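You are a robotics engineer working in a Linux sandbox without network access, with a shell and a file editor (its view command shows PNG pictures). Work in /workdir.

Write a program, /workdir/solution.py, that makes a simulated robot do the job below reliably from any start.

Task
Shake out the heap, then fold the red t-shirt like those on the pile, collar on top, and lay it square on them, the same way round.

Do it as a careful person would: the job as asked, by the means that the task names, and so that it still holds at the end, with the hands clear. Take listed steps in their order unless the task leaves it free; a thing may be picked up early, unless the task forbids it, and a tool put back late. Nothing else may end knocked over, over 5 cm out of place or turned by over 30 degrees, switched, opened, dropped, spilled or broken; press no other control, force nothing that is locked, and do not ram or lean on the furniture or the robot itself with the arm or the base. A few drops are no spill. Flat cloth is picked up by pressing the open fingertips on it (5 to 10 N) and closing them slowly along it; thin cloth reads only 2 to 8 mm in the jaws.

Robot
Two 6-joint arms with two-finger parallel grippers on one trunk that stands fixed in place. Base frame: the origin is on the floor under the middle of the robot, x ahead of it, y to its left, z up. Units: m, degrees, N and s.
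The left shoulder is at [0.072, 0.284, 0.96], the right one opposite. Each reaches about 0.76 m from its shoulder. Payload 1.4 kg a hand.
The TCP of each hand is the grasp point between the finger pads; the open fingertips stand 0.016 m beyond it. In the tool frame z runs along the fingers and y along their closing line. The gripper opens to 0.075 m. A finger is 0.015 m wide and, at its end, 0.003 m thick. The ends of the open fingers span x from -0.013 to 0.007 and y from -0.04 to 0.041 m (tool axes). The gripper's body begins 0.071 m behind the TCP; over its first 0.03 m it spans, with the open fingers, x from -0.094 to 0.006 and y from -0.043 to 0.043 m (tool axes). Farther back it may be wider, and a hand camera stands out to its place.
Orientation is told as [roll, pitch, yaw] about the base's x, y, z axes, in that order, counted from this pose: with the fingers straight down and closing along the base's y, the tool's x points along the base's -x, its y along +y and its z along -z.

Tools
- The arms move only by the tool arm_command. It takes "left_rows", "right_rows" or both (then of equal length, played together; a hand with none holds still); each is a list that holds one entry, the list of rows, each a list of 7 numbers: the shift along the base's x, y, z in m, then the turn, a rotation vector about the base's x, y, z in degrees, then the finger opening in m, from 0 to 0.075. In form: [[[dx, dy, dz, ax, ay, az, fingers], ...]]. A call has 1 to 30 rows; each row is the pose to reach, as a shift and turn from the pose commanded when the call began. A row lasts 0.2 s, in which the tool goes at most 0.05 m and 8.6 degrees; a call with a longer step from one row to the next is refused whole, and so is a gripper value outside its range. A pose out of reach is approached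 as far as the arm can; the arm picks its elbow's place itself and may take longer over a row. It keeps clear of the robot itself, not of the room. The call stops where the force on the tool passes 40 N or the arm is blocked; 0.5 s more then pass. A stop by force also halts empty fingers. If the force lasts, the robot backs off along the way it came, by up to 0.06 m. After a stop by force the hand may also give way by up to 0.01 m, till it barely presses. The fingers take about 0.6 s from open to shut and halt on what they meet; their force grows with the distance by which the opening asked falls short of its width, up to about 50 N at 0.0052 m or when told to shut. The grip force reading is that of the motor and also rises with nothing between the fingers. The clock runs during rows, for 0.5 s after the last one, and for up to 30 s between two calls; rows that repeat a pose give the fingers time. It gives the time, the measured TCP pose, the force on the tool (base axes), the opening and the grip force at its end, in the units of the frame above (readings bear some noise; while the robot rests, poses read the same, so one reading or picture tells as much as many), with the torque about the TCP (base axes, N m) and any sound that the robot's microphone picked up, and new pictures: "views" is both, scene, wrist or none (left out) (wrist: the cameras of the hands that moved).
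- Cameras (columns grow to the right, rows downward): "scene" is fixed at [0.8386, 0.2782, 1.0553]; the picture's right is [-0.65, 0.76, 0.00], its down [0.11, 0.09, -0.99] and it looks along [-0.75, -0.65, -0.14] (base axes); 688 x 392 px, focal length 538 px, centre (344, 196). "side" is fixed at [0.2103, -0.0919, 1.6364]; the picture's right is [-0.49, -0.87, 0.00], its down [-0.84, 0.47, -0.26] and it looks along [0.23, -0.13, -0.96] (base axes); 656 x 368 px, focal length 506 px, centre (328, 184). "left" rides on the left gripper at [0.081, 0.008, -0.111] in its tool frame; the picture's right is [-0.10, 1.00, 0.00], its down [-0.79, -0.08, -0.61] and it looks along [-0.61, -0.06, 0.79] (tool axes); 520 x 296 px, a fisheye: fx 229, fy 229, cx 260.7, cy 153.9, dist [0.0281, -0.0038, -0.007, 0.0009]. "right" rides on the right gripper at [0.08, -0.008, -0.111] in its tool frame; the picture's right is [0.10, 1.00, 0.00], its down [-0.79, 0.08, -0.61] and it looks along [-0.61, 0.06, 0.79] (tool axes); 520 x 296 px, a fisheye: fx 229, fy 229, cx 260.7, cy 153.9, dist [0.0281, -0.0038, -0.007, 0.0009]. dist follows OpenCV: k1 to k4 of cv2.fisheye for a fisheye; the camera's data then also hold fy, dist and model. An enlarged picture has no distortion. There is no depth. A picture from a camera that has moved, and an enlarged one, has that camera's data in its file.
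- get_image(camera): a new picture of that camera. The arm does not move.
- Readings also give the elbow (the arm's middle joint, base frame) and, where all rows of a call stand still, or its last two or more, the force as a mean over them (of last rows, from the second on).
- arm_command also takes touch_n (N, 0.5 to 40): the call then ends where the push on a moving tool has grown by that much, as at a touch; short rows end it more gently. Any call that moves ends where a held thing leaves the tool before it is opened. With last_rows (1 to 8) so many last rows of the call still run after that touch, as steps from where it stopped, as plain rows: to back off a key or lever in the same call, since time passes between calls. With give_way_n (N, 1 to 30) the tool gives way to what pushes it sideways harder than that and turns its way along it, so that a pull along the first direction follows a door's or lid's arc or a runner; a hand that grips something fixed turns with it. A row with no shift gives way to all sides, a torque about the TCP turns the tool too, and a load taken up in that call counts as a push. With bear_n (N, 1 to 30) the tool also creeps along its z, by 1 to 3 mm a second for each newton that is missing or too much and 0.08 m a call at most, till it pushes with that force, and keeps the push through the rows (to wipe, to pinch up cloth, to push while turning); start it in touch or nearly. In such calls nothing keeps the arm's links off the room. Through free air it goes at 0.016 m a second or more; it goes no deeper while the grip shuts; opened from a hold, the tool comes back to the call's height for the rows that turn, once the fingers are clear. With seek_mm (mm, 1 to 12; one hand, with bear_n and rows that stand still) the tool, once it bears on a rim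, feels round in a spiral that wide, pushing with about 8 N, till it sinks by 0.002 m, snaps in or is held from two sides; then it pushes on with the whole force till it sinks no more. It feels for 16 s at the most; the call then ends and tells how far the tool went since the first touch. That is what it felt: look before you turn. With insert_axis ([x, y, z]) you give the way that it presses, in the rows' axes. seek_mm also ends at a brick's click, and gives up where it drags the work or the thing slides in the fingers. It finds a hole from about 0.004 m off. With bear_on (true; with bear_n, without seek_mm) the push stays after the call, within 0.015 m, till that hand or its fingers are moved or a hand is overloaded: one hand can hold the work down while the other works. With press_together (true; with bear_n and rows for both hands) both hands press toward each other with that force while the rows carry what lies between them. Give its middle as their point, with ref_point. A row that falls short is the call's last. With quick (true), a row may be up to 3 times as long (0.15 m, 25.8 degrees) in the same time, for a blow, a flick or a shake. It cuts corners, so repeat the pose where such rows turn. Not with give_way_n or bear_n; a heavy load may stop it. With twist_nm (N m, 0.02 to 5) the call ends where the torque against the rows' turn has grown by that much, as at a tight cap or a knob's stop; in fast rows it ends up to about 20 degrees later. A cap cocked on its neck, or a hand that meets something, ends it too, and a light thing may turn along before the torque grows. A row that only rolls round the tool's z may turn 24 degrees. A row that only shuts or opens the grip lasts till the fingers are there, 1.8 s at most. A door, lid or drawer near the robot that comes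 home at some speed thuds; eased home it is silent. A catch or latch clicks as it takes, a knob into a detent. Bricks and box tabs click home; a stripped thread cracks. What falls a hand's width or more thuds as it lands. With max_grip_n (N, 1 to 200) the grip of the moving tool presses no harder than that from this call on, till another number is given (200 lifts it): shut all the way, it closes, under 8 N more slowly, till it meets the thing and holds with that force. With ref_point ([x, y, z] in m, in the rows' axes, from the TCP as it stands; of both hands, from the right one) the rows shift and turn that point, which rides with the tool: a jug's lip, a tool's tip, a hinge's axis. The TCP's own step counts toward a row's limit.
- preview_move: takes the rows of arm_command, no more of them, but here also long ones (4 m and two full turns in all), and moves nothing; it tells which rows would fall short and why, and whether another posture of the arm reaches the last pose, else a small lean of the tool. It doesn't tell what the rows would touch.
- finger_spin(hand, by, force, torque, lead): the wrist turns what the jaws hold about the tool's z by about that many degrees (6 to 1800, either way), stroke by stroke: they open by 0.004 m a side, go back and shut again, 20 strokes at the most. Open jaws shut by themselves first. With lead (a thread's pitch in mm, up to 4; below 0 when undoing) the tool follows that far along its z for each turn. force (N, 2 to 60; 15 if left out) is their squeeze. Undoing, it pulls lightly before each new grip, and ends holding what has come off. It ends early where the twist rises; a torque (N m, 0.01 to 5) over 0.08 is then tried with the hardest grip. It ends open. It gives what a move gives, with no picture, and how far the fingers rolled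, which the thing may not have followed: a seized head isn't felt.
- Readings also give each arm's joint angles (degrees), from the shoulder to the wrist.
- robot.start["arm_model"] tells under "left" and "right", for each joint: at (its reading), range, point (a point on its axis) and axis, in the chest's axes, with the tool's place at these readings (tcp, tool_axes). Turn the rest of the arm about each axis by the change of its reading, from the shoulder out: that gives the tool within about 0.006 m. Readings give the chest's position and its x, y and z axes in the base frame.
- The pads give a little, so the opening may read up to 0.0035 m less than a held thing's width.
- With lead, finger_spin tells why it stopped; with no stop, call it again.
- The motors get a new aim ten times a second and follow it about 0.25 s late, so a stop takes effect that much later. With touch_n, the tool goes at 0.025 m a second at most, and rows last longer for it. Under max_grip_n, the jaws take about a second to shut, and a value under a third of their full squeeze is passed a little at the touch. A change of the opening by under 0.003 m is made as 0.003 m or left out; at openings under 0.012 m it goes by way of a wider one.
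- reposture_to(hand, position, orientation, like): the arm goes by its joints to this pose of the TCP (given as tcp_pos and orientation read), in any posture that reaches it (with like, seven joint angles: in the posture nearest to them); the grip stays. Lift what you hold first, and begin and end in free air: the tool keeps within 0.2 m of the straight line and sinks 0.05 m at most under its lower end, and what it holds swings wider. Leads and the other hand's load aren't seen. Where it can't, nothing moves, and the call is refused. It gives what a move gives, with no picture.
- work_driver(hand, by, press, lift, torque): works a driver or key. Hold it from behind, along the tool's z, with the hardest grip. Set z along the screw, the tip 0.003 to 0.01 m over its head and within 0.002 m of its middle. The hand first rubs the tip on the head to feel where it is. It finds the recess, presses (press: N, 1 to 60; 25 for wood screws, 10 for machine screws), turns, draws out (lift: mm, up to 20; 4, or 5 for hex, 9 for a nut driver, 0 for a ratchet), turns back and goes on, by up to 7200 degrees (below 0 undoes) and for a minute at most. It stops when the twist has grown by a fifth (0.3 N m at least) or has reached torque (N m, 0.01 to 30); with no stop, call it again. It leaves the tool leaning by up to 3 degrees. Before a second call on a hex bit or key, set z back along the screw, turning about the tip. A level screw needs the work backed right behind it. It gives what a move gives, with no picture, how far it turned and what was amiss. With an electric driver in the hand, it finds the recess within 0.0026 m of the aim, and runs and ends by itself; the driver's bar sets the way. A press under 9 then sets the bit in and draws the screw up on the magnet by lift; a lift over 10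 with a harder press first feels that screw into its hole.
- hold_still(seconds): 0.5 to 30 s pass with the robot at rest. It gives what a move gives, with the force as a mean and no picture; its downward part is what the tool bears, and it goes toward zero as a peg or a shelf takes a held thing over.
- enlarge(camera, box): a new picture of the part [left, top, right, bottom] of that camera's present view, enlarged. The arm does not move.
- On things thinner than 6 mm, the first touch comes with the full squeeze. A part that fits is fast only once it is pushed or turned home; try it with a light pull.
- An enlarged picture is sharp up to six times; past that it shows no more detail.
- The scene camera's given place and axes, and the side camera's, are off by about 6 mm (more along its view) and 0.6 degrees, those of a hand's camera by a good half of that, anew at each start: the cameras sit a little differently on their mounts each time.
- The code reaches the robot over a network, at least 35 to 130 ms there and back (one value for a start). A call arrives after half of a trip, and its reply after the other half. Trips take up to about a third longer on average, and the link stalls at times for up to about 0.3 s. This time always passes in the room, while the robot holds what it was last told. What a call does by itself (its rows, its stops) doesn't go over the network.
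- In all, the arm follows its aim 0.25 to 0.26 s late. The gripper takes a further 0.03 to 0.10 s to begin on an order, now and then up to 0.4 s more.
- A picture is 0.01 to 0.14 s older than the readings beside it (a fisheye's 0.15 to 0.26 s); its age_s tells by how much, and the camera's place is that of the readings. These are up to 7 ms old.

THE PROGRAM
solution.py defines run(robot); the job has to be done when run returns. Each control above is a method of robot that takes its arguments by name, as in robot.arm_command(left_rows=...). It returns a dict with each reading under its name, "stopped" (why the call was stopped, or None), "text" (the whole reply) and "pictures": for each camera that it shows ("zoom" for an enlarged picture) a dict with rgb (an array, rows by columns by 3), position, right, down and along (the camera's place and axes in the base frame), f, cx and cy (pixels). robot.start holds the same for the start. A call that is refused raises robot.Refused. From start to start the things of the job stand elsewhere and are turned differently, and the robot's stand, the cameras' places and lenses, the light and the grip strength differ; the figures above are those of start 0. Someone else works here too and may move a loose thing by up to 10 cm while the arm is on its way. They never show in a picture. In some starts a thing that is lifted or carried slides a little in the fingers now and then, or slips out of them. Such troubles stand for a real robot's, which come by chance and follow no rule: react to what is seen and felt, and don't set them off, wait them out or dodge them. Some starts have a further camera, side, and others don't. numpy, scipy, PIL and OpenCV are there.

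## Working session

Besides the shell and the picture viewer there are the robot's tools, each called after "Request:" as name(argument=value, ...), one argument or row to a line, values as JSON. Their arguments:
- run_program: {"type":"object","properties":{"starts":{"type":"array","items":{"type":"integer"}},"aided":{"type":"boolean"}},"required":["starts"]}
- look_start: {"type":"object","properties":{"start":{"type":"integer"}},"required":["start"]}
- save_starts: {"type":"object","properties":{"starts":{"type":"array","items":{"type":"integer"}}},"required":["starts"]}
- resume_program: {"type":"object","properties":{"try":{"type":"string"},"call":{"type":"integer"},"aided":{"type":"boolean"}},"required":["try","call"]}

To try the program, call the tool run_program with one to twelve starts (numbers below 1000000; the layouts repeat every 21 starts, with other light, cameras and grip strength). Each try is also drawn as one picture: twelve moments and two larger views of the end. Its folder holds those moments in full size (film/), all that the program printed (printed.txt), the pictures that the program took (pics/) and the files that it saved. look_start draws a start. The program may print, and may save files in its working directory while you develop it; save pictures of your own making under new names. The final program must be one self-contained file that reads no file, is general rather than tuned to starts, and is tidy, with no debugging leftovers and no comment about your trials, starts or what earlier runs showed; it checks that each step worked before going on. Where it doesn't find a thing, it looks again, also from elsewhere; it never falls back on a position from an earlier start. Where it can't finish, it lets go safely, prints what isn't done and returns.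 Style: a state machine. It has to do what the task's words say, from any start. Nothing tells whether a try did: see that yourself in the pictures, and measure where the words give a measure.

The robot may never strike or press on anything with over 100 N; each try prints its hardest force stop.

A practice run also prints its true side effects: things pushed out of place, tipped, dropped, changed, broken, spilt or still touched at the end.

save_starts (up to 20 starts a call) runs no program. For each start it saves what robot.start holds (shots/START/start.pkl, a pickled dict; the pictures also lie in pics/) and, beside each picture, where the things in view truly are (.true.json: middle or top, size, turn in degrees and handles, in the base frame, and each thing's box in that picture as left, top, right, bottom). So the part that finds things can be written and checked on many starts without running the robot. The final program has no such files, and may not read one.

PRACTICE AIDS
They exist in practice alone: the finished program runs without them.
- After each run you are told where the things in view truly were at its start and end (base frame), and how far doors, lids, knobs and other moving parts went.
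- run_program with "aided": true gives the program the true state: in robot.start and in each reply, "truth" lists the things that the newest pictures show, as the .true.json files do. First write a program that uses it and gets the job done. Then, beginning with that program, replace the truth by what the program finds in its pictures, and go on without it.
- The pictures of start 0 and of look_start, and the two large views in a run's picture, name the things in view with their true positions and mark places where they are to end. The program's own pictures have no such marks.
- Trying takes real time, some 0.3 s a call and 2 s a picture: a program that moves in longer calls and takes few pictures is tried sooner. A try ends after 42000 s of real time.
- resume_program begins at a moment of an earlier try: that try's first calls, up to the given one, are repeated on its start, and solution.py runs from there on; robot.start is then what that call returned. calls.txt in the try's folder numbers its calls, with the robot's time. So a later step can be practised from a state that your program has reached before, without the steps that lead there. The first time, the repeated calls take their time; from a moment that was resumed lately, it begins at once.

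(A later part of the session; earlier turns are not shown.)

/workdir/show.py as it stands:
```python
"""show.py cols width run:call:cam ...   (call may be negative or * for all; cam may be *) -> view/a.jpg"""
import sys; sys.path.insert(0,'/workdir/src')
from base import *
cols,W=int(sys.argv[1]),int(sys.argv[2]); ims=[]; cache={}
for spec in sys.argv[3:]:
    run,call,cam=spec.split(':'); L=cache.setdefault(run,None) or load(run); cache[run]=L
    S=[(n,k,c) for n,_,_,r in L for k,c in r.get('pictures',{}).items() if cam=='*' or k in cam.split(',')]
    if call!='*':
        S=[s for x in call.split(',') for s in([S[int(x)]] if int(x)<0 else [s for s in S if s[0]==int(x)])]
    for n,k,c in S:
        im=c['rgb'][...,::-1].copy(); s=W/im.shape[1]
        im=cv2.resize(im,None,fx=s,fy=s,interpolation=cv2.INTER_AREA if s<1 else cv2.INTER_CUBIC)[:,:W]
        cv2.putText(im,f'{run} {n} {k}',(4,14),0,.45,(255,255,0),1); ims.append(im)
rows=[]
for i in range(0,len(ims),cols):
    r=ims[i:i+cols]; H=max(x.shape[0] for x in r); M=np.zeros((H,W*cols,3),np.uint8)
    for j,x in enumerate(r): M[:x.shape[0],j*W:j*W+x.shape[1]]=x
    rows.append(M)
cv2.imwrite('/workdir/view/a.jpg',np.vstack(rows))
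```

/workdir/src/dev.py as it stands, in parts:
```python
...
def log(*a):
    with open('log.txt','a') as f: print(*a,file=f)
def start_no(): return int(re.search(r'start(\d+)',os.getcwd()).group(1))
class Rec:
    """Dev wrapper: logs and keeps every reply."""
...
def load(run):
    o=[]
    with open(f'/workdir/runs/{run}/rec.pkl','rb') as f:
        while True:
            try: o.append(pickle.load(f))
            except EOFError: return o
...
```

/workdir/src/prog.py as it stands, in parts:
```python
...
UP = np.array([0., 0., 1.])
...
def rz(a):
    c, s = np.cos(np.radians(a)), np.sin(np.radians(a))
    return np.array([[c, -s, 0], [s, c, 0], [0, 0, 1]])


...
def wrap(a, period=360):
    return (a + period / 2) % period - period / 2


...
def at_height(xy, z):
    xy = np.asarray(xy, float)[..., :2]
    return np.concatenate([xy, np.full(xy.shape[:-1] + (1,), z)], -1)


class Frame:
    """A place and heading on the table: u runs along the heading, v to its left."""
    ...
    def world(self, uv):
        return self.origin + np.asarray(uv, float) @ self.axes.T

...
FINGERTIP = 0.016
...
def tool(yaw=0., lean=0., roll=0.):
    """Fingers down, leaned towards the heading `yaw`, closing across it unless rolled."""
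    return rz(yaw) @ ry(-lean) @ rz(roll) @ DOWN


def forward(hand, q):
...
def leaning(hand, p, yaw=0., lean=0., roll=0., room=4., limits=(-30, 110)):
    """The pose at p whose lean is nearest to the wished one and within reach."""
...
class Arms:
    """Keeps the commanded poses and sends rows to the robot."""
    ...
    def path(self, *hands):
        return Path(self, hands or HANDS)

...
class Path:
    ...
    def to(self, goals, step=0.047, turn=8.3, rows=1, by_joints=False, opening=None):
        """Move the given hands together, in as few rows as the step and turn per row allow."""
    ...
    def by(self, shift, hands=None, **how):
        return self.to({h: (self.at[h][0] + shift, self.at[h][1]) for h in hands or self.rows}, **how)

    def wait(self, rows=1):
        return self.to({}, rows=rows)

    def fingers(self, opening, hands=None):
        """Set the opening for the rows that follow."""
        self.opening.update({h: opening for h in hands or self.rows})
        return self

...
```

View /workdir/view/a.jpg

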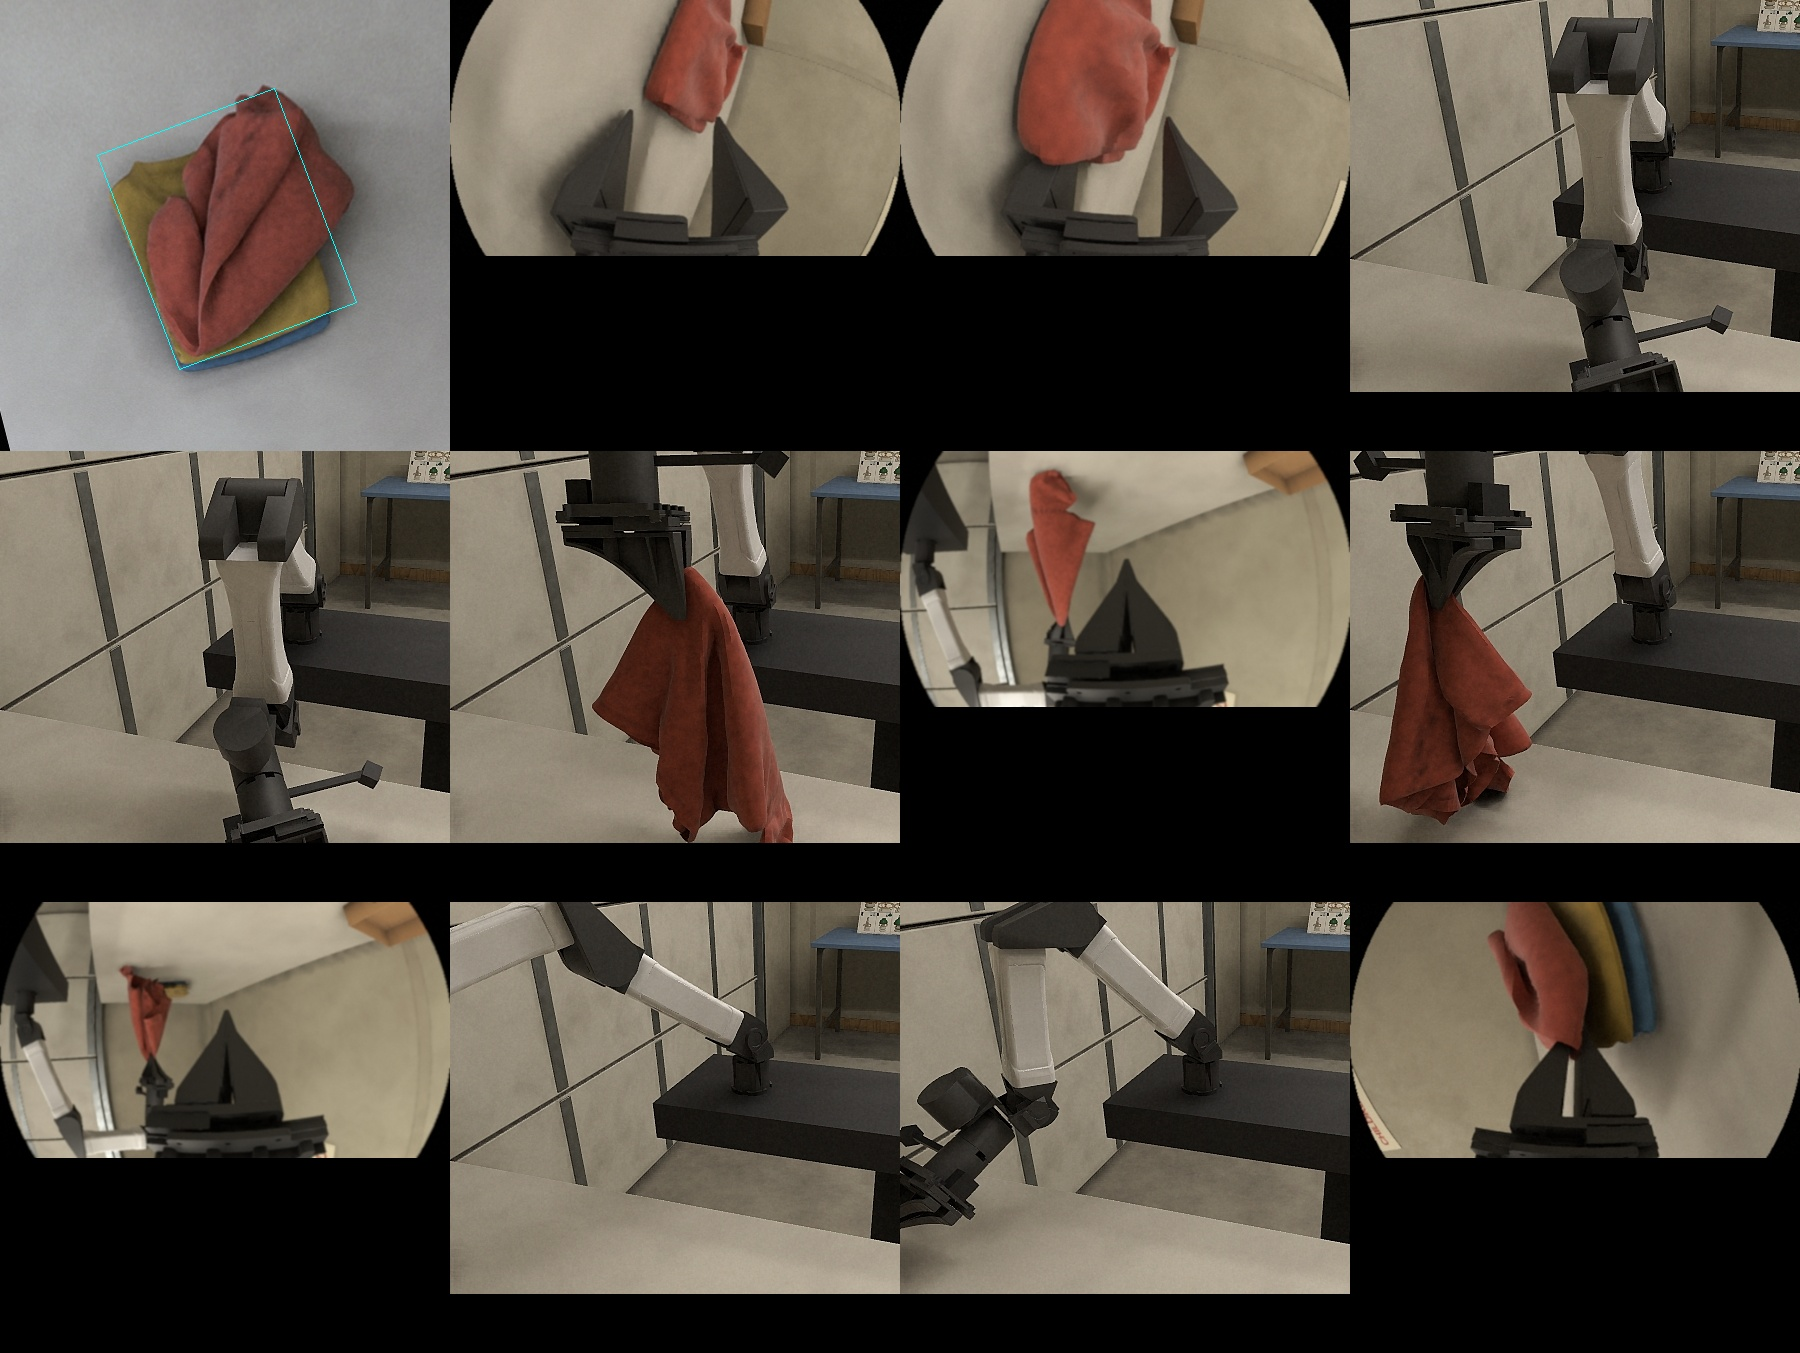

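```bash
cd /workdir; ls shots/13 shots/13/pics; python3 - <<'EOF'
import sys; sys.path.insert(0,'/workdir/src')
from dev import *
L=load('019_start13')
for t in L[-2][3]['truth']: print(t)
EOF
cat runs/019_start13/calls.txt | head -8 | cut -c1-150
```

```text
shots/13:
pics
start.pkl

shots/13/pics:
000_left.json
000_left.png
000_left.true.json
000_right.json
000_right.png
000_right.true.json
000_scene.json
000_scene.png
000_scene.true.json
000_side.json
000_side.png
000_side.true.json
{'name': 'red t-shirt', 'centre': [0.59, -0.661, 0.794], 'corners': [[0.726, -0.671, 0.777], [0.548, -0.552, 0.799], [0.442, -0.6, 0.802], [0.62, -0.765, 0.752]], 'top_z': 0.838, 'own_corners': [[0.709, -0.669, 0.756], [0.599, -0.584, 0.8], [0.623, -0.676, 0.809], [0.587, -0.723, 0.791]], 'lies_open': 0.25, 'neck': [0.698, -0.645, 0.802]}
1 3.4 s arm_command
2 7.7 s arm_command
3 7.8 s enlarge
4 12.3 s arm_command
5 13.3 s arm_command
6 17.6 s arm_command
7 20.5 s arm_command
8 21.5 s arm_command
```

```bash
cd /workdir && for c in side scene right left; do python3 -c "
import json; d=json.load(open('shots/13/pics/000_$c.true.json')); print('$c',json.dumps(d)[:1500])"; done; python3 - <<'EOF'
import sys,glob; sys.path.insert(0,'/workdir/src')
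from dev import *
names={}
for f in glob.glob('/workdir/runs/*/rec.pkl'):
    for _,_,_,r in load(f.split('/')[-2]):
        for t in r.get('truth',[]): names[t['name']]=t
for k,v in names.items(): print(v)
EOF
```

```text
side {"time_s": 0.0, "things": [{"name": "red t-shirt", "centre": [0.356, -0.263, 0.774], "corners": [[0.441, -0.33, 0.759], [0.377, -0.172, 0.75], [0.261, -0.186, 0.746], [0.341, -0.369, 0.749]], "top_z": 0.857, "own_corners": [[0.29, -0.264, 0.742], [0.337, -0.267, 0.742], [0.385, -0.357, 0.741], [0.307, -0.19, 0.741]], "lies_open": 0.19, "neck": [0.429, -0.263, 0.747], "box": [301, 129, 404, 248]}, {"name": "cardboard flat", "centre": [0.487, 0.104, 0.767], "size": [0.26, 0.2, 0.055], "yaw": -97.0, "tilt": 0, "foot_top_z": [0.74, 0.795], "box": [29, 178, 177, 303]}]}
scene {"time_s": 0.0, "things": [{"name": "red t-shirt", "centre": [0.356, -0.263, 0.774], "corners": [[0.441, -0.33, 0.759], [0.377, -0.172, 0.75], [0.261, -0.186, 0.746], [0.341, -0.369, 0.749]], "top_z": 0.857, "own_corners": [[0.29, -0.264, 0.742], [0.337, -0.267, 0.742], [0.385, -0.357, 0.741], [0.307, -0.19, 0.741]], "lies_open": 0.19, "neck": [0.429, -0.263, 0.747], "box": [166, 277, 330, 392]}, {"name": "cardboard flat", "centre": [0.487, 0.104, 0.767], "size": [0.26, 0.2, 0.055], "yaw": -97.0, "tilt": 0, "foot_top_z": [0.74, 0.795], "box": [438, 373, 512, 392]}]}
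right {"time_s": 0.0, "things": [{"name": "red t-shirt", "centre": [0.356, -0.263, 0.774], "corners": [[0.441, -0.33, 0.759], [0.377, -0.172, 0.75], [0.261, -0.186, 0.746], [0.341, -0.369, 0.749]], "top_z": 0.857, "own_corners": [[0.29, -0.264, 0.742], [0.337, -0.267, 0.742], [0.385, -0.357, 0.741], [0.307, -0.19, 0.741]], "lies_open": 0.19, "neck": [0.429, -0.263, 0.747], "box": [200, 51, 327, 170]}, {"name": "cardboard flat", "centre": [0.487, 0.104, 0.767], "size": [0.26, 0.2, 0.055], "yaw": -97.0, "tilt": 0, "foot_top_z": [0.74, 0.795], "box": [359, 117, 476, 213]}]}
left {"time_s": 0.0, "things": [{"name": "red t-shirt", "centre": [0.356, -0.263, 0.774], "corners": [[0.441, -0.33, 0.759], [0.377, -0.172, 0.75], [0.261, -0.186, 0.746], [0.341, -0.369, 0.749]], "top_z": 0.857, "own_corners": [[0.29, -0.264, 0.742], [0.337, -0.267, 0.742], [0.385, -0.357, 0.741], [0.307, -0.19, 0.741]], "lies_open": 0.19, "neck": [0.429, -0.263, 0.747], "box": [99, 57, 196, 175]}, {"name": "cardboard flat", "centre": [0.487, 0.104, 0.767], "size": [0.26, 0.2, 0.055], "yaw": -97.0, "tilt": 0, "foot_top_z": [0.74, 0.795], "box": [272, 112, 420, 213]}]}
{'name': 'red t-shirt', 'centre': [0.665, -0.111, 0.752], 'corners': [[0.783, -0.253, 0.763], [0.705, 0.105, 0.75], [0.494, 0.0, 0.742], [0.553, -0.27, 0.742]], 'top_z': 0.789, 'own_corners': [[0.562, -0.248, 0.742], [0.501, -0.008, 0.742], [0.677, 0.104, 0.741], [0.737, -0.249, 0.751]], 'lies_open': 0.5, 'neck': [0.616, -0.092, 0.758]}
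{'name': 'cardboard flat', 'centre': [0.799, 0.214, 0.767], 'size': [0.26, 0.2, 0.055], 'yaw': -79.0, 'tilt': 0, 'foot_top_z': [0.74, 0.795]}
{'name': 'folded yellow t-shirt', 'centre': [0.624, -0.702, 0.771], 'size': [0.189, 0.229, 0.021], 'yaw': -114.0, 'tilt': 0, 'foot_top_z': [0.761, 0.782]}
{'name': 'folded blue t-shirt', 'centre': [0.618, -0.704, 0.75], 'size': [0.189, 0.229, 0.021], 'yaw': -116.0, 'tilt': 0, 'foot_top_z': [0.738, 0.762]}
```

```bash
cd /workdir && cat > solution.py <<'EOF'
import sys; sys.path.insert(0,'/workdir/src')
from dev import *
from prog import *
def run(robot):
    robot=Rec(robot); A=Arms(robot); h='right'; k=start_no()//21
    def state(tag):
        o=[]
        for n in('folded yellow t-shirt','folded blue t-shirt'):
            t=robot.T[n]; o+=[t['centre'],t['yaw'],t['tilt']]
        log(tag,*o); t=robot.T['folded yellow t-shirt']; return Frame(*t['centre'][:2],wrap(t['yaw']+90,180))
    def look(P,tag):
        P.to({h:forward(h,[-25,9,31,74,104,-103])},by_joints=True).wait(1).run(views='wrist'); return state(tag)
    F=look(A.path(h),'start')
    def tip(uv,z,yaw,lean,roll=0):
        R=tool(yaw,lean,roll); return {h:(at_height(F.world(uv),z)-FINGERTIP*R[:,2],R)}
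    if k in(0,1):
        d=(.004,.02)[k]
        P=A.path(h).fingers(.06); P.to(tip([-.02,0],.83,-33,40),by_joints=True).to(tip([-.02,0],.795,-33,40),step=.02).to(tip([-.02,0],.782-d,-33,40),rows=3).wait(2).run(views='wrist'); state('pressed')
        P.by([-.05,0,0],step=.02).run(views='wrist'); state('drag1')
        P.by([-.03,.05,0],step=.02).run(views='wrist'); state('drag2')
        P.by(.08*UP); look(P,'end')
    if k==2:
        P=A.path(h).fingers(.07); P.to(tip([-.01,-.125],.83,F.angle-90+25,40),by_joints=True).to(tip([-.01,-.125],.75,F.angle-90+25,40),step=.02).run(views='wrist'); state('beside')
        for i in range(3): P.by([*(.05*F.axes[:,1]),0],step=.02).run(views='wrist'); state('push')
        P.by(.08*UP); look(P,'end')
    if k in(3,4):
        def scoop(s,z,o,lean=62):
            yaw=F.angle-40; R=tool(yaw,lean,-90); n=tool(yaw,lean+90)[:,2]
            return {h:(at_height(F.world([-.1145,.0945] if k==3 else [-.1145,0]),z)+s*rz(yaw)[:,0]-FINGERTIP*R[:,2]+n*(o/2+.003),R)}
        P=A.path(h).fingers(.075); P.to(scoop(-.015,.80,.075),by_joints=True).to(scoop(-.015,.75,.075),step=.02).to(scoop(-.015,.734,.075),rows=2).run(views='wrist'); state('before')
        P.to(scoop(.02,.735,.075),step=.015).run(views='wrist'); state('in1')
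        P.to(scoop(.05,.735,.075),step=.015).run(views='wrist'); state('in2')
        P.by(.001*UP,opening=0.).wait(2).run(views='wrist'); state('closed')
        P.by([-.04,.05,.005],step=.02).run(views='wrist'); state('pulled')
        P.by(.001*UP,opening=.075).by(.08*UP); look(P,'end')
EOF
echo
```

```text
(no output)
```

Request:
run_program(
  starts=[13,34,55,76,97],
  aided=true,
)

```text
start 13: the program crashed; ended at 3 s after 1 calls; force stops 0; side effects: none; picture: runs/020_start13/film.png
truly, at the start (base frame, m): red t-shirt middle [0.356, -0.263, 0.774], its own corners (two of the hem, then the upper outer ends) [[0.29, -0.264, 0.742], [0.337, -0.267, 0.742], [0.385, -0.357, 0.741], [0.307, -0.19, 0.741]], the middle of its top edge [0.429, -0.263, 0.747], 19% lying open; cardboard flat middle [0.487, 0.104, 0.767], turned -97.0 degrees
truly, at the end (base frame, m): red t-shirt middle [0.356, -0.263, 0.774], its own corners (two of the hem, then the upper outer ends) [[0.29, -0.264, 0.742], [0.337, -0.267, 0.742], [0.385, -0.357, 0.741], [0.307, -0.19, 0.741]], the middle of its top edge [0.429, -0.263, 0.747], 19% lying open; cardboard flat middle [0.487, 0.104, 0.767], turned -97.0 degrees
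Traceback (most recent call last):
  File "solution.py", line 13, in run
    F=look(A.path(h),'start')
  File "solution.py", line 12, in look
    P.to({h:forward(h,[-25,9,31,74,104,-103])},by_joints=True).wait(1).run(views='wrist'); return state(tag)
                                                                                                  ~~~~~^^^^^
  File "solution.py", line 9, in state
    t=robot.T[n]; o+=[t['centre'],t['yaw'],t['tilt']]
      ~~~~~~~^^^
KeyError: 'folded yellow t-shirt'

start 34: the program crashed; ended at 3 s after 1 calls; force stops 0; side effects: none; picture: runs/020_start34/film.png
truly, at the start (base frame, m): red t-shirt middle [0.356, -0.263, 0.774], its own corners (two of the hem, then the upper outer ends) [[0.29, -0.264, 0.742], [0.337, -0.267, 0.742], [0.385, -0.357, 0.741], [0.307, -0.191, 0.741]], the middle of its top edge [0.429, -0.263, 0.747], 19% lying open; cardboard flat middle [0.487, 0.104, 0.767], turned -97.0 degrees
truly, at the end (base frame, m): red t-shirt middle [0.356, -0.263, 0.774], its own corners (two of the hem, then the upper outer ends) [[0.29, -0.264, 0.742], [0.337, -0.267, 0.742], [0.385, -0.357, 0.741], [0.307, -0.191, 0.741]], the middle of its top edge [0.429, -0.263, 0.747], 19% lying open; cardboard flat middle [0.487, 0.104, 0.767], turned -97.0 degrees
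Traceback (most recent call last):
  File "solution.py", line 13, in run
    F=look(A.path(h),'start')
  File "solution.py", line 12, in look
    P.to({h:forward(h,[-25,9,31,74,104,-103])},by_joints=True).wait(1).run(views='wrist'); return state(tag)
                                                                                                  ~~~~~^^^^^
  File "solution.py", line 9, in state
    t=robot.T[n]; o+=[t['centre'],t['yaw'],t['tilt']]
      ~~~~~~~^^^
KeyError: 'folded yellow t-shirt'

start 55: the program crashed; ended at 3 s after 1 calls; force stops 0; side effects: none; picture: runs/020_start55/film.png
truly, at the start (base frame, m): red t-shirt middle [0.356, -0.263, 0.774], its own corners (two of the hem, then the upper outer ends) [[0.29, -0.264, 0.742], [0.337, -0.267, 0.742], [0.385, -0.357, 0.741], [0.307, -0.19, 0.741]], the middle of its top edge [0.429, -0.263, 0.747], 19% lying open; cardboard flat middle [0.487, 0.104, 0.767], turned -97.0 degrees
truly, at the end (base frame, m): red t-shirt middle [0.356, -0.263, 0.774], its own corners (two of the hem, then the upper outer ends) [[0.29, -0.264, 0.742], [0.337, -0.267, 0.742], [0.385, -0.357, 0.741], [0.307, -0.19, 0.741]], the middle of its top edge [0.429, -0.263, 0.747], 19% lying open; cardboard flat middle [0.487, 0.104, 0.767], turned -97.0 degrees
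Traceback (most recent call last):
  File "solution.py", line 13, in run
    F=look(A.path(h),'start')
  File "solution.py", line 12, in look
    P.to({h:forward(h,[-25,9,31,74,104,-103])},by_joints=True).wait(1).run(views='wrist'); return state(tag)
                                                                                                  ~~~~~^^^^^
  File "solution.py", line 9, in state
    t=robot.T[n]; o+=[t['centre'],t['yaw'],t['tilt']]
      ~~~~~~~^^^
KeyError: 'folded yellow t-shirt'

start 76: the program crashed; ended at 4 s after 1 calls; force stops 0; side effects: none; picture: runs/020_start76/film.png
truly, at the start (base frame, m): red t-shirt middle [0.356, -0.263, 0.774], its own corners (two of the hem, then the upper outer ends) [[0.29, -0.264, 0.742], [0.337, -0.267, 0.742], [0.385, -0.357, 0.741], [0.307, -0.191, 0.741]], the middle of its top edge [0.429, -0.263, 0.747], 19% lying open; cardboard flat middle [0.487, 0.104, 0.767], turned -97.0 degrees
truly, at the end (base frame, m): red t-shirt middle [0.356, -0.263, 0.774], its own corners (two of the hem, then the upper outer ends) [[0.29, -0.264, 0.742], [0.337, -0.267, 0.742], [0.385, -0.357, 0.741], [0.307, -0.191, 0.741]], the middle of its top edge [0.429, -0.263, 0.747], 19% lying open; cardboard flat middle [0.487, 0.104, 0.767], turned -97.0 degrees
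Traceback (most recent call last):
  File "solution.py", line 13, in run
    F=look(A.path(h),'start')
  File "solution.py", line 12, in look
    P.to({h:forward(h,[-25,9,31,74,104,-103])},by_joints=True).wait(1).run(views='wrist'); return state(tag)
                                                                                                  ~~~~~^^^^^
  File "solution.py", line 9, in state
    t=robot.T[n]; o+=[t['centre'],t['yaw'],t['tilt']]
      ~~~~~~~^^^
KeyError: 'folded yellow t-shirt'

start 97: the program crashed; ended at 3 s after 1 calls; force stops 0; side effects: none; picture: runs/020_start97/film.png
truly, at the start (base frame, m): red t-shirt middle [0.356, -0.263, 0.774], its own corners (two of the hem, then the upper outer ends) [[0.29, -0.264, 0.742], [0.337, -0.267, 0.742], [0.385, -0.357, 0.741], [0.307, -0.19, 0.741]], the middle of its top edge [0.429, -0.263, 0.747], 19% lying open; cardboard flat middle [0.487, 0.104, 0.767], turned -97.0 degrees
truly, at the end (base frame, m): red t-shirt middle [0.356, -0.263, 0.774], its own corners (two of the hem, then the upper outer ends) [[0.29, -0.264, 0.742], [0.337, -0.267, 0.742], [0.385, -0.357, 0.741], [0.307, -0.19, 0.741]], the middle of its top edge [0.429, -0.263, 0.747], 19% lying open; cardboard flat middle [0.487, 0.104, 0.767], turned -97.0 degrees
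Traceback (most recent call last):
  File "solution.py", line 13, in run
    F=look(A.path(h),'start')
  File "solution.py", line 12, in look
    P.to({h:forward(h,[-25,9,31,74,104,-103])},by_joints=True).wait(1).run(views='wrist'); return state(tag)
                                                                                                  ~~~~~^^^^^
  File "solution.py", line 9, in state
    t=robot.T[n]; o+=[t['centre'],t['yaw'],t['tilt']]
      ~~~~~~~^^^
KeyError: 'folded yellow t-shirt'
```

```bash
cd /workdir && python3 - <<'EOF'
import sys,glob; sys.path.insert(0,'/workdir/src')
from dev import *
for run in ('020_start13','008_start13','016_start13','017_start13'):
    for n,name,kw,r in load(run):
        if 'truth' in r and (any('folded' in t['name'] for t in r['truth']) or run[:3]=='020'): print(run,n,name,kw.get('views'),[t['name'] for t in r['truth']],r.get('right_joint angles'))
EOF
ls runs/020_start13 runs/020_start13/pics
```

```text
020_start13 0 start None ['red t-shirt', 'cardboard flat'] [2.9, -3.7, 0.0, 107.1, 76.5, 89.6, 2.9]
020_start13 1 arm_command wrist ['red t-shirt', 'cardboard flat'] [-24.5, 7.4, 0.0, 34.2, 72.7, 104.1, -102.6]
008_start13 10 arm_command wrist ['red t-shirt', 'folded yellow t-shirt', 'folded blue t-shirt'] [-7.7, 22.6, 0.0, 93.2, 63.7, 90.2, -0.2]
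008_start13 11 arm_command wrist ['red t-shirt', 'folded yellow t-shirt', 'folded blue t-shirt'] [-7.6, 38.3, 0.0, 107.4, 33.1, 90.2, -0.1]
008_start13 12 arm_command wrist ['red t-shirt', 'folded yellow t-shirt', 'folded blue t-shirt'] [-7.8, 38.3, 0.0, 107.5, 32.9, 89.6, 0.1]
008_start13 18 arm_command None ['red t-shirt', 'cardboard flat', 'folded yellow t-shirt', 'folded blue t-shirt'] [7.2, 16.3, 0.0, 133.3, -9.4, 90.0, -0.7]
008_start13 19 arm_command None ['red t-shirt', 'cardboard flat', 'folded yellow t-shirt', 'folded blue t-shirt'] [4.6, 63.1, 0.0, 64.9, 1.4, 90.5, -0.6]
008_start13 20 arm_command None ['red t-shirt', 'cardboard flat', 'folded yellow t-shirt', 'folded blue t-shirt'] [4.4, 63.0, 0.0, 64.9, 1.4, 90.6, -0.6]
008_start13 21 arm_command None ['red t-shirt', 'cardboard flat', 'folded yellow t-shirt', 'folded blue t-shirt'] [4.4, 45.9, 0.0, 80.1, 3.6, 90.6, -0.5]
016_start13 7 arm_command None ['red t-shirt', 'folded yellow t-shirt', 'folded blue t-shirt'] [5.9, 60.8, 0.0, 47.2, 57.8, 92.1, 5.8]
016_start13 8 arm_command None ['red t-shirt', 'folded yellow t-shirt', 'folded blue t-shirt'] [5.7, 71.2, 0.0, 40.2, 59.0, 90.8, 6.0]
016_start13 9 arm_command None ['red t-shirt', 'folded yellow t-shirt', 'folded blue t-shirt'] [1.4, 22.4, 0.0, 96.1, 61.4, 90.6, 1.2]
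016_start13 14 arm_command None ['red t-shirt', 'cardboard flat', 'folded yellow t-shirt', 'folded blue t-shirt'] [8.7, 34.7, 0.0, 78.9, 49.2, 73.4, -78.8]
017_start13 4 arm_command both ['red t-shirt', 'folded yellow t-shirt', 'folded blue t-shirt'] [-8.1, 22.4, 0.0, 59.0, 81.3, 123.8, 60.3]
017_start13 5 arm_command both ['red t-shirt', 'folded yellow t-shirt', 'folded blue t-shirt'] [-31.7, 42.1, 0.0, 69.1, 3.4, 80.6, 65.0]
017_start13 6 arm_command both ['red t-shirt', 'folded yellow t-shirt', 'folded blue t-shirt'] [-45.6, 35.1, 0.0, 99.4, -7.8, 74.8, 46.9]
017_start13 7 arm_command both ['red t-shirt', 'folded yellow t-shirt', 'folded blue t-shirt'] [-48.1, 41.0, 0.0, 103.8, -16.0, 75.6, 41.1]
017_start13 8 arm_command None ['red t-shirt', 'folded yellow t-shirt', 'folded blue t-shirt'] [-51.5, 23.4, 0.0, 107.3, 0.6, 74.0, 38.5]
runs/020_start13:
calls.txt
film
film.png
log.txt
pics
printed.txt
rec.pkl
solution.py

runs/020_start13/pics:
000_left.json
000_left.png
000_right.json
000_right.png
000_scene.json
000_scene.png
000_side.json
000_side.png
001_right.json
001_right.png
```

```bash
cd /workdir && python3 - <<'EOF'
s=open('solution.py').read()
s=s.replace("P.to({h:forward(h,[-25,9,31,74,104,-103])},by_joints=True)","P.to({h:leaning(h,[.52,-.56,.89],-30,30)},by_joints=True)")
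s=s.replace("k=start_no()//21","k=start_no()//21\n    robot.T.update({n:dict(centre=[.571,-.627,0],yaw=-69,tilt=-1) for n in('folded yellow t-shirt','folded blue t-shirt')})")
open('solution.py','w').write(s)
EOF
```

```text
(no output)
```

Request:
run_program(
  starts=[13,34,55,76,97],
  aided=true,
)

```text
start 13: the program ran to its end; ended at 9 s after 5 calls; force stops 0; side effects: kids pile was pushed out of place; picture: runs/021_start13/film.png
truly, at the start (base frame, m): red t-shirt middle [0.356, -0.263, 0.774], its own corners (two of the hem, then the upper outer ends) [[0.29, -0.264, 0.742], [0.337, -0.267, 0.742], [0.385, -0.357, 0.741], [0.307, -0.19, 0.741]], the middle of its top edge [0.429, -0.263, 0.747], 19% lying open; cardboard flat middle [0.487, 0.104, 0.767], turned -97.0 degrees
truly, at the end (base frame, m): red t-shirt middle [0.356, -0.263, 0.774], its own corners (two of the hem, then the upper outer ends) [[0.29, -0.264, 0.742], [0.337, -0.267, 0.742], [0.385, -0.357, 0.741], [0.307, -0.19, 0.741]], the middle of its top edge [0.429, -0.263, 0.747], 19% lying open; folded yellow t-shirt middle [0.506, -0.6, 0.771], turned -86.0 degrees; folded blue t-shirt middle [0.508, -0.607, 0.75], turned -89.0 degrees; cardboard flat middle [0.487, 0.104, 0.767], turned -97.0 degrees

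start 34: the program ran to its end; ended at 9 s after 5 calls; force stops 0; side effects: kids pile was pushed out of place; picture: runs/021_start34/film.png
truly, at the start (base frame, m): red t-shirt middle [0.356, -0.263, 0.774], its own corners (two of the hem, then the upper outer ends) [[0.29, -0.264, 0.742], [0.337, -0.267, 0.742], [0.385, -0.357, 0.741], [0.307, -0.191, 0.741]], the middle of its top edge [0.429, -0.263, 0.747], 19% lying open; cardboard flat middle [0.487, 0.104, 0.767], turned -97.0 degrees
truly, at the end (base frame, m): red t-shirt middle [0.356, -0.263, 0.774], its own corners (two of the hem, then the upper outer ends) [[0.29, -0.264, 0.742], [0.337, -0.267, 0.742], [0.385, -0.357, 0.741], [0.307, -0.191, 0.741]], the middle of its top edge [0.429, -0.263, 0.747], 19% lying open; folded yellow t-shirt middle [0.511, -0.605, 0.771], turned -81.0 degrees; folded blue t-shirt middle [0.513, -0.607, 0.75], turned -83.0 degrees; cardboard flat middle [0.487, 0.104, 0.767], turned -97.0 degrees

start 55: the program ran to its end; ended at 10 s after 6 calls; force stops 0; side effects: kids pile was pushed out of place; picture: runs/021_start55/film.png
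truly, at the start (base frame, m): red t-shirt middle [0.356, -0.263, 0.774], its own corners (two of the hem, then the upper outer ends) [[0.29, -0.264, 0.742], [0.337, -0.267, 0.742], [0.385, -0.357, 0.741], [0.307, -0.19, 0.741]], the middle of its top edge [0.429, -0.263, 0.747], 19% lying open; cardboard flat middle [0.487, 0.104, 0.767], turned -97.0 degrees
truly, at the end (base frame, m): red t-shirt middle [0.356, -0.263, 0.774], its own corners (two of the hem, then the upper outer ends) [[0.29, -0.264, 0.742], [0.337, -0.267, 0.742], [0.385, -0.357, 0.741], [0.307, -0.19, 0.741]], the middle of its top edge [0.429, -0.263, 0.747], 19% lying open; folded yellow t-shirt middle [0.57, -0.535, 0.771], turned -98.0 degrees; folded blue t-shirt middle [0.567, -0.549, 0.75], turned -99.0 degrees; cardboard flat middle [0.487, 0.104, 0.767], turned -97.0 degrees

start 76: the program ran to its end; ended at 15 s after 7 calls; force stops 0; side effects: none; picture: runs/021_start76/film.png
truly, at the start (base frame, m): red t-shirt middle [0.356, -0.263, 0.774], its own corners (two of the hem, then the upper outer ends) [[0.29, -0.264, 0.742], [0.337, -0.267, 0.742], [0.385, -0.357, 0.741], [0.307, -0.191, 0.741]], the middle of its top edge [0.429, -0.263, 0.747], 19% lying open; cardboard flat middle [0.487, 0.104, 0.767], turned -97.0 degrees
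truly, at the end (base frame, m): red t-shirt middle [0.356, -0.263, 0.774], its own corners (two of the hem, then the upper outer ends) [[0.29, -0.264, 0.742], [0.337, -0.267, 0.742], [0.385, -0.357, 0.741], [0.307, -0.191, 0.741]], the middle of its top edge [0.429, -0.263, 0.747], 19% lying open; folded yellow t-shirt middle [0.621, -0.645, 0.771], turned -69.0 degrees; folded blue t-shirt middle [0.618, -0.65, 0.75], turned -71.0 degrees; cardboard flat middle [0.487, 0.104, 0.767], turned -97.0 degrees

start 97: the program ran to its end; ended at 16 s after 7 calls; force stops 0; side effects: none; picture: runs/021_start97/film.png
truly, at the start (base frame, m): red t-shirt middle [0.356, -0.263, 0.774], its own corners (two of the hem, then the upper outer ends) [[0.29, -0.264, 0.742], [0.337, -0.267, 0.742], [0.385, -0.357, 0.741], [0.307, -0.19, 0.741]], the middle of its top edge [0.429, -0.263, 0.747], 19% lying open; cardboard flat middle [0.487, 0.104, 0.767], turned -97.0 degrees
truly, at the end (base frame, m): red t-shirt middle [0.356, -0.263, 0.774], its own corners (two of the hem, then the upper outer ends) [[0.29, -0.264, 0.742], [0.337, -0.267, 0.742], [0.385, -0.357, 0.741], [0.307, -0.19, 0.741]], the middle of its top edge [0.429, -0.263, 0.747], 19% lying open; folded yellow t-shirt middle [0.614, -0.618, 0.771], turned -57.0 degrees; folded blue t-shirt middle [0.616, -0.629, 0.75], turned -60.0 degrees; cardboard flat middle [0.487, 0.104, 0.767], turned -97.0 degrees
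```

```bash
cd /workdir; for s in 13 34 55; do echo $s; cut -c1-140 runs/021_start$s/log.txt; done; rm -f view/a.jpg; python3 show.py 3 520 021_start13:1:right 021_start13:2:right 021_start13:4:right 021_start34:5:right 021_start55:2:right 021_start55:5:right
```

```text
13
#1 t2.8 8s | r [ 0.519 -0.558  0.891] F[0 2 0] w75.2 g0 
start [0.571, -0.627, 0.771] -69.0 0 [0.573, -0.633, 0.75] -72.0 0
#2 t5.2 7s | r [ 0.546 -0.63   0.802] F[1 0 1] w60.0 g0 
pressed [0.571, -0.627, 0.771] -69.0 0 [0.573, -0.633, 0.75] -72.0 0
#3 t6.5 7s | r [ 0.507 -0.631  0.799] F[ 5 -3  1] w60.0 g0 
drag1 [0.538, -0.63, 0.77] -73.0 0 [0.54, -0.634, 0.75] -76.0 0
#4 t7.7 7s | r [ 0.473 -0.588  0.798] F[ 3 -4  0] w60.0 g0 
drag2 [0.506, -0.6, 0.77] -86.0 0 [0.508, -0.607, 0.75] -89.0 0
#5 t9.4 7s | r [ 0.52  -0.56   0.894] F[-8  4 -2] w60.0 g0 
end [0.506, -0.6, 0.771] -86.0 0 [0.508, -0.607, 0.75] -89.0 0
34
#1 t2.4 9s | r [ 0.52  -0.558  0.894] F[-4  3 -2] w75.0 g0 
start [0.571, -0.627, 0.771] -69.0 0 [0.573, -0.633, 0.75] -72.0 0
#2 t4.8 9s | r [ 0.552 -0.633  0.798] F[0 1 3] w60.1 g0 
pressed [0.574, -0.629, 0.77] -69.0 0 [0.576, -0.636, 0.75] -71.0 0
#3 t6.0 7s | r [ 0.518 -0.636  0.797] F[ 5 -2  2] w59.8 g0 
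drag1 [0.545, -0.633, 0.769] -70.0 0 [0.547, -0.638, 0.75] -73.0 0
#4 t7.2 8s | r [ 0.482 -0.599  0.796] F[ 3 -4  1] w60.1 g0 
drag2 [0.514, -0.607, 0.769] -79.0 0 [0.516, -0.609, 0.75] -82.0 0
#5 t8.8 8s | r [ 0.521 -0.56   0.894] F[-2  0 -1] w60.1 g0 
end [0.511, -0.605, 0.771] -81.0 0 [0.513, -0.607, 0.75] -83.0 0
55
#1 t2.7 6s | r [ 0.517 -0.555  0.888] F[-8  4  0] w75.1 g0 
start [0.571, -0.627, 0.771] -69.0 0 [0.573, -0.633, 0.75] -72.0 0
#2 t4.9 7s | r [ 0.574 -0.719  0.793] F[-3  3  3] w69.9 g0 
beside [0.577, -0.632, 0.77] -68.0 0 [0.578, -0.638, 0.75] -71.0 0
#3 t6.2 8s | r [ 0.563 -0.689  0.792] F[ 6 -5  1] w69.9 g1 
push [0.572, -0.613, 0.768] -71.0 1 [0.573, -0.617, 0.75] -74.0 0
#4 t7.3 8s | r [ 0.544 -0.641  0.792] F[ 4 -4  2] w70.2 g0 
push [0.572, -0.574, 0.767] -83.0 2 [0.573, -0.578, 0.75] -85.0 0
#5 t8.5 8s | r [ 0.528 -0.593  0.79 ] F[ 3 -4  2] w70.2 g0 
push [0.574, -0.539, 0.766] -95.0 2 [0.57, -0.551, 0.75] -97.0 0
#6 t10.3 9s | r [ 0.519 -0.559  0.893] F[-4  2  0] w69.9 g0 
end [0.57, -0.535, 0.771] -98.0 0 [0.567, -0.549, 0.75] -99.0 0
```

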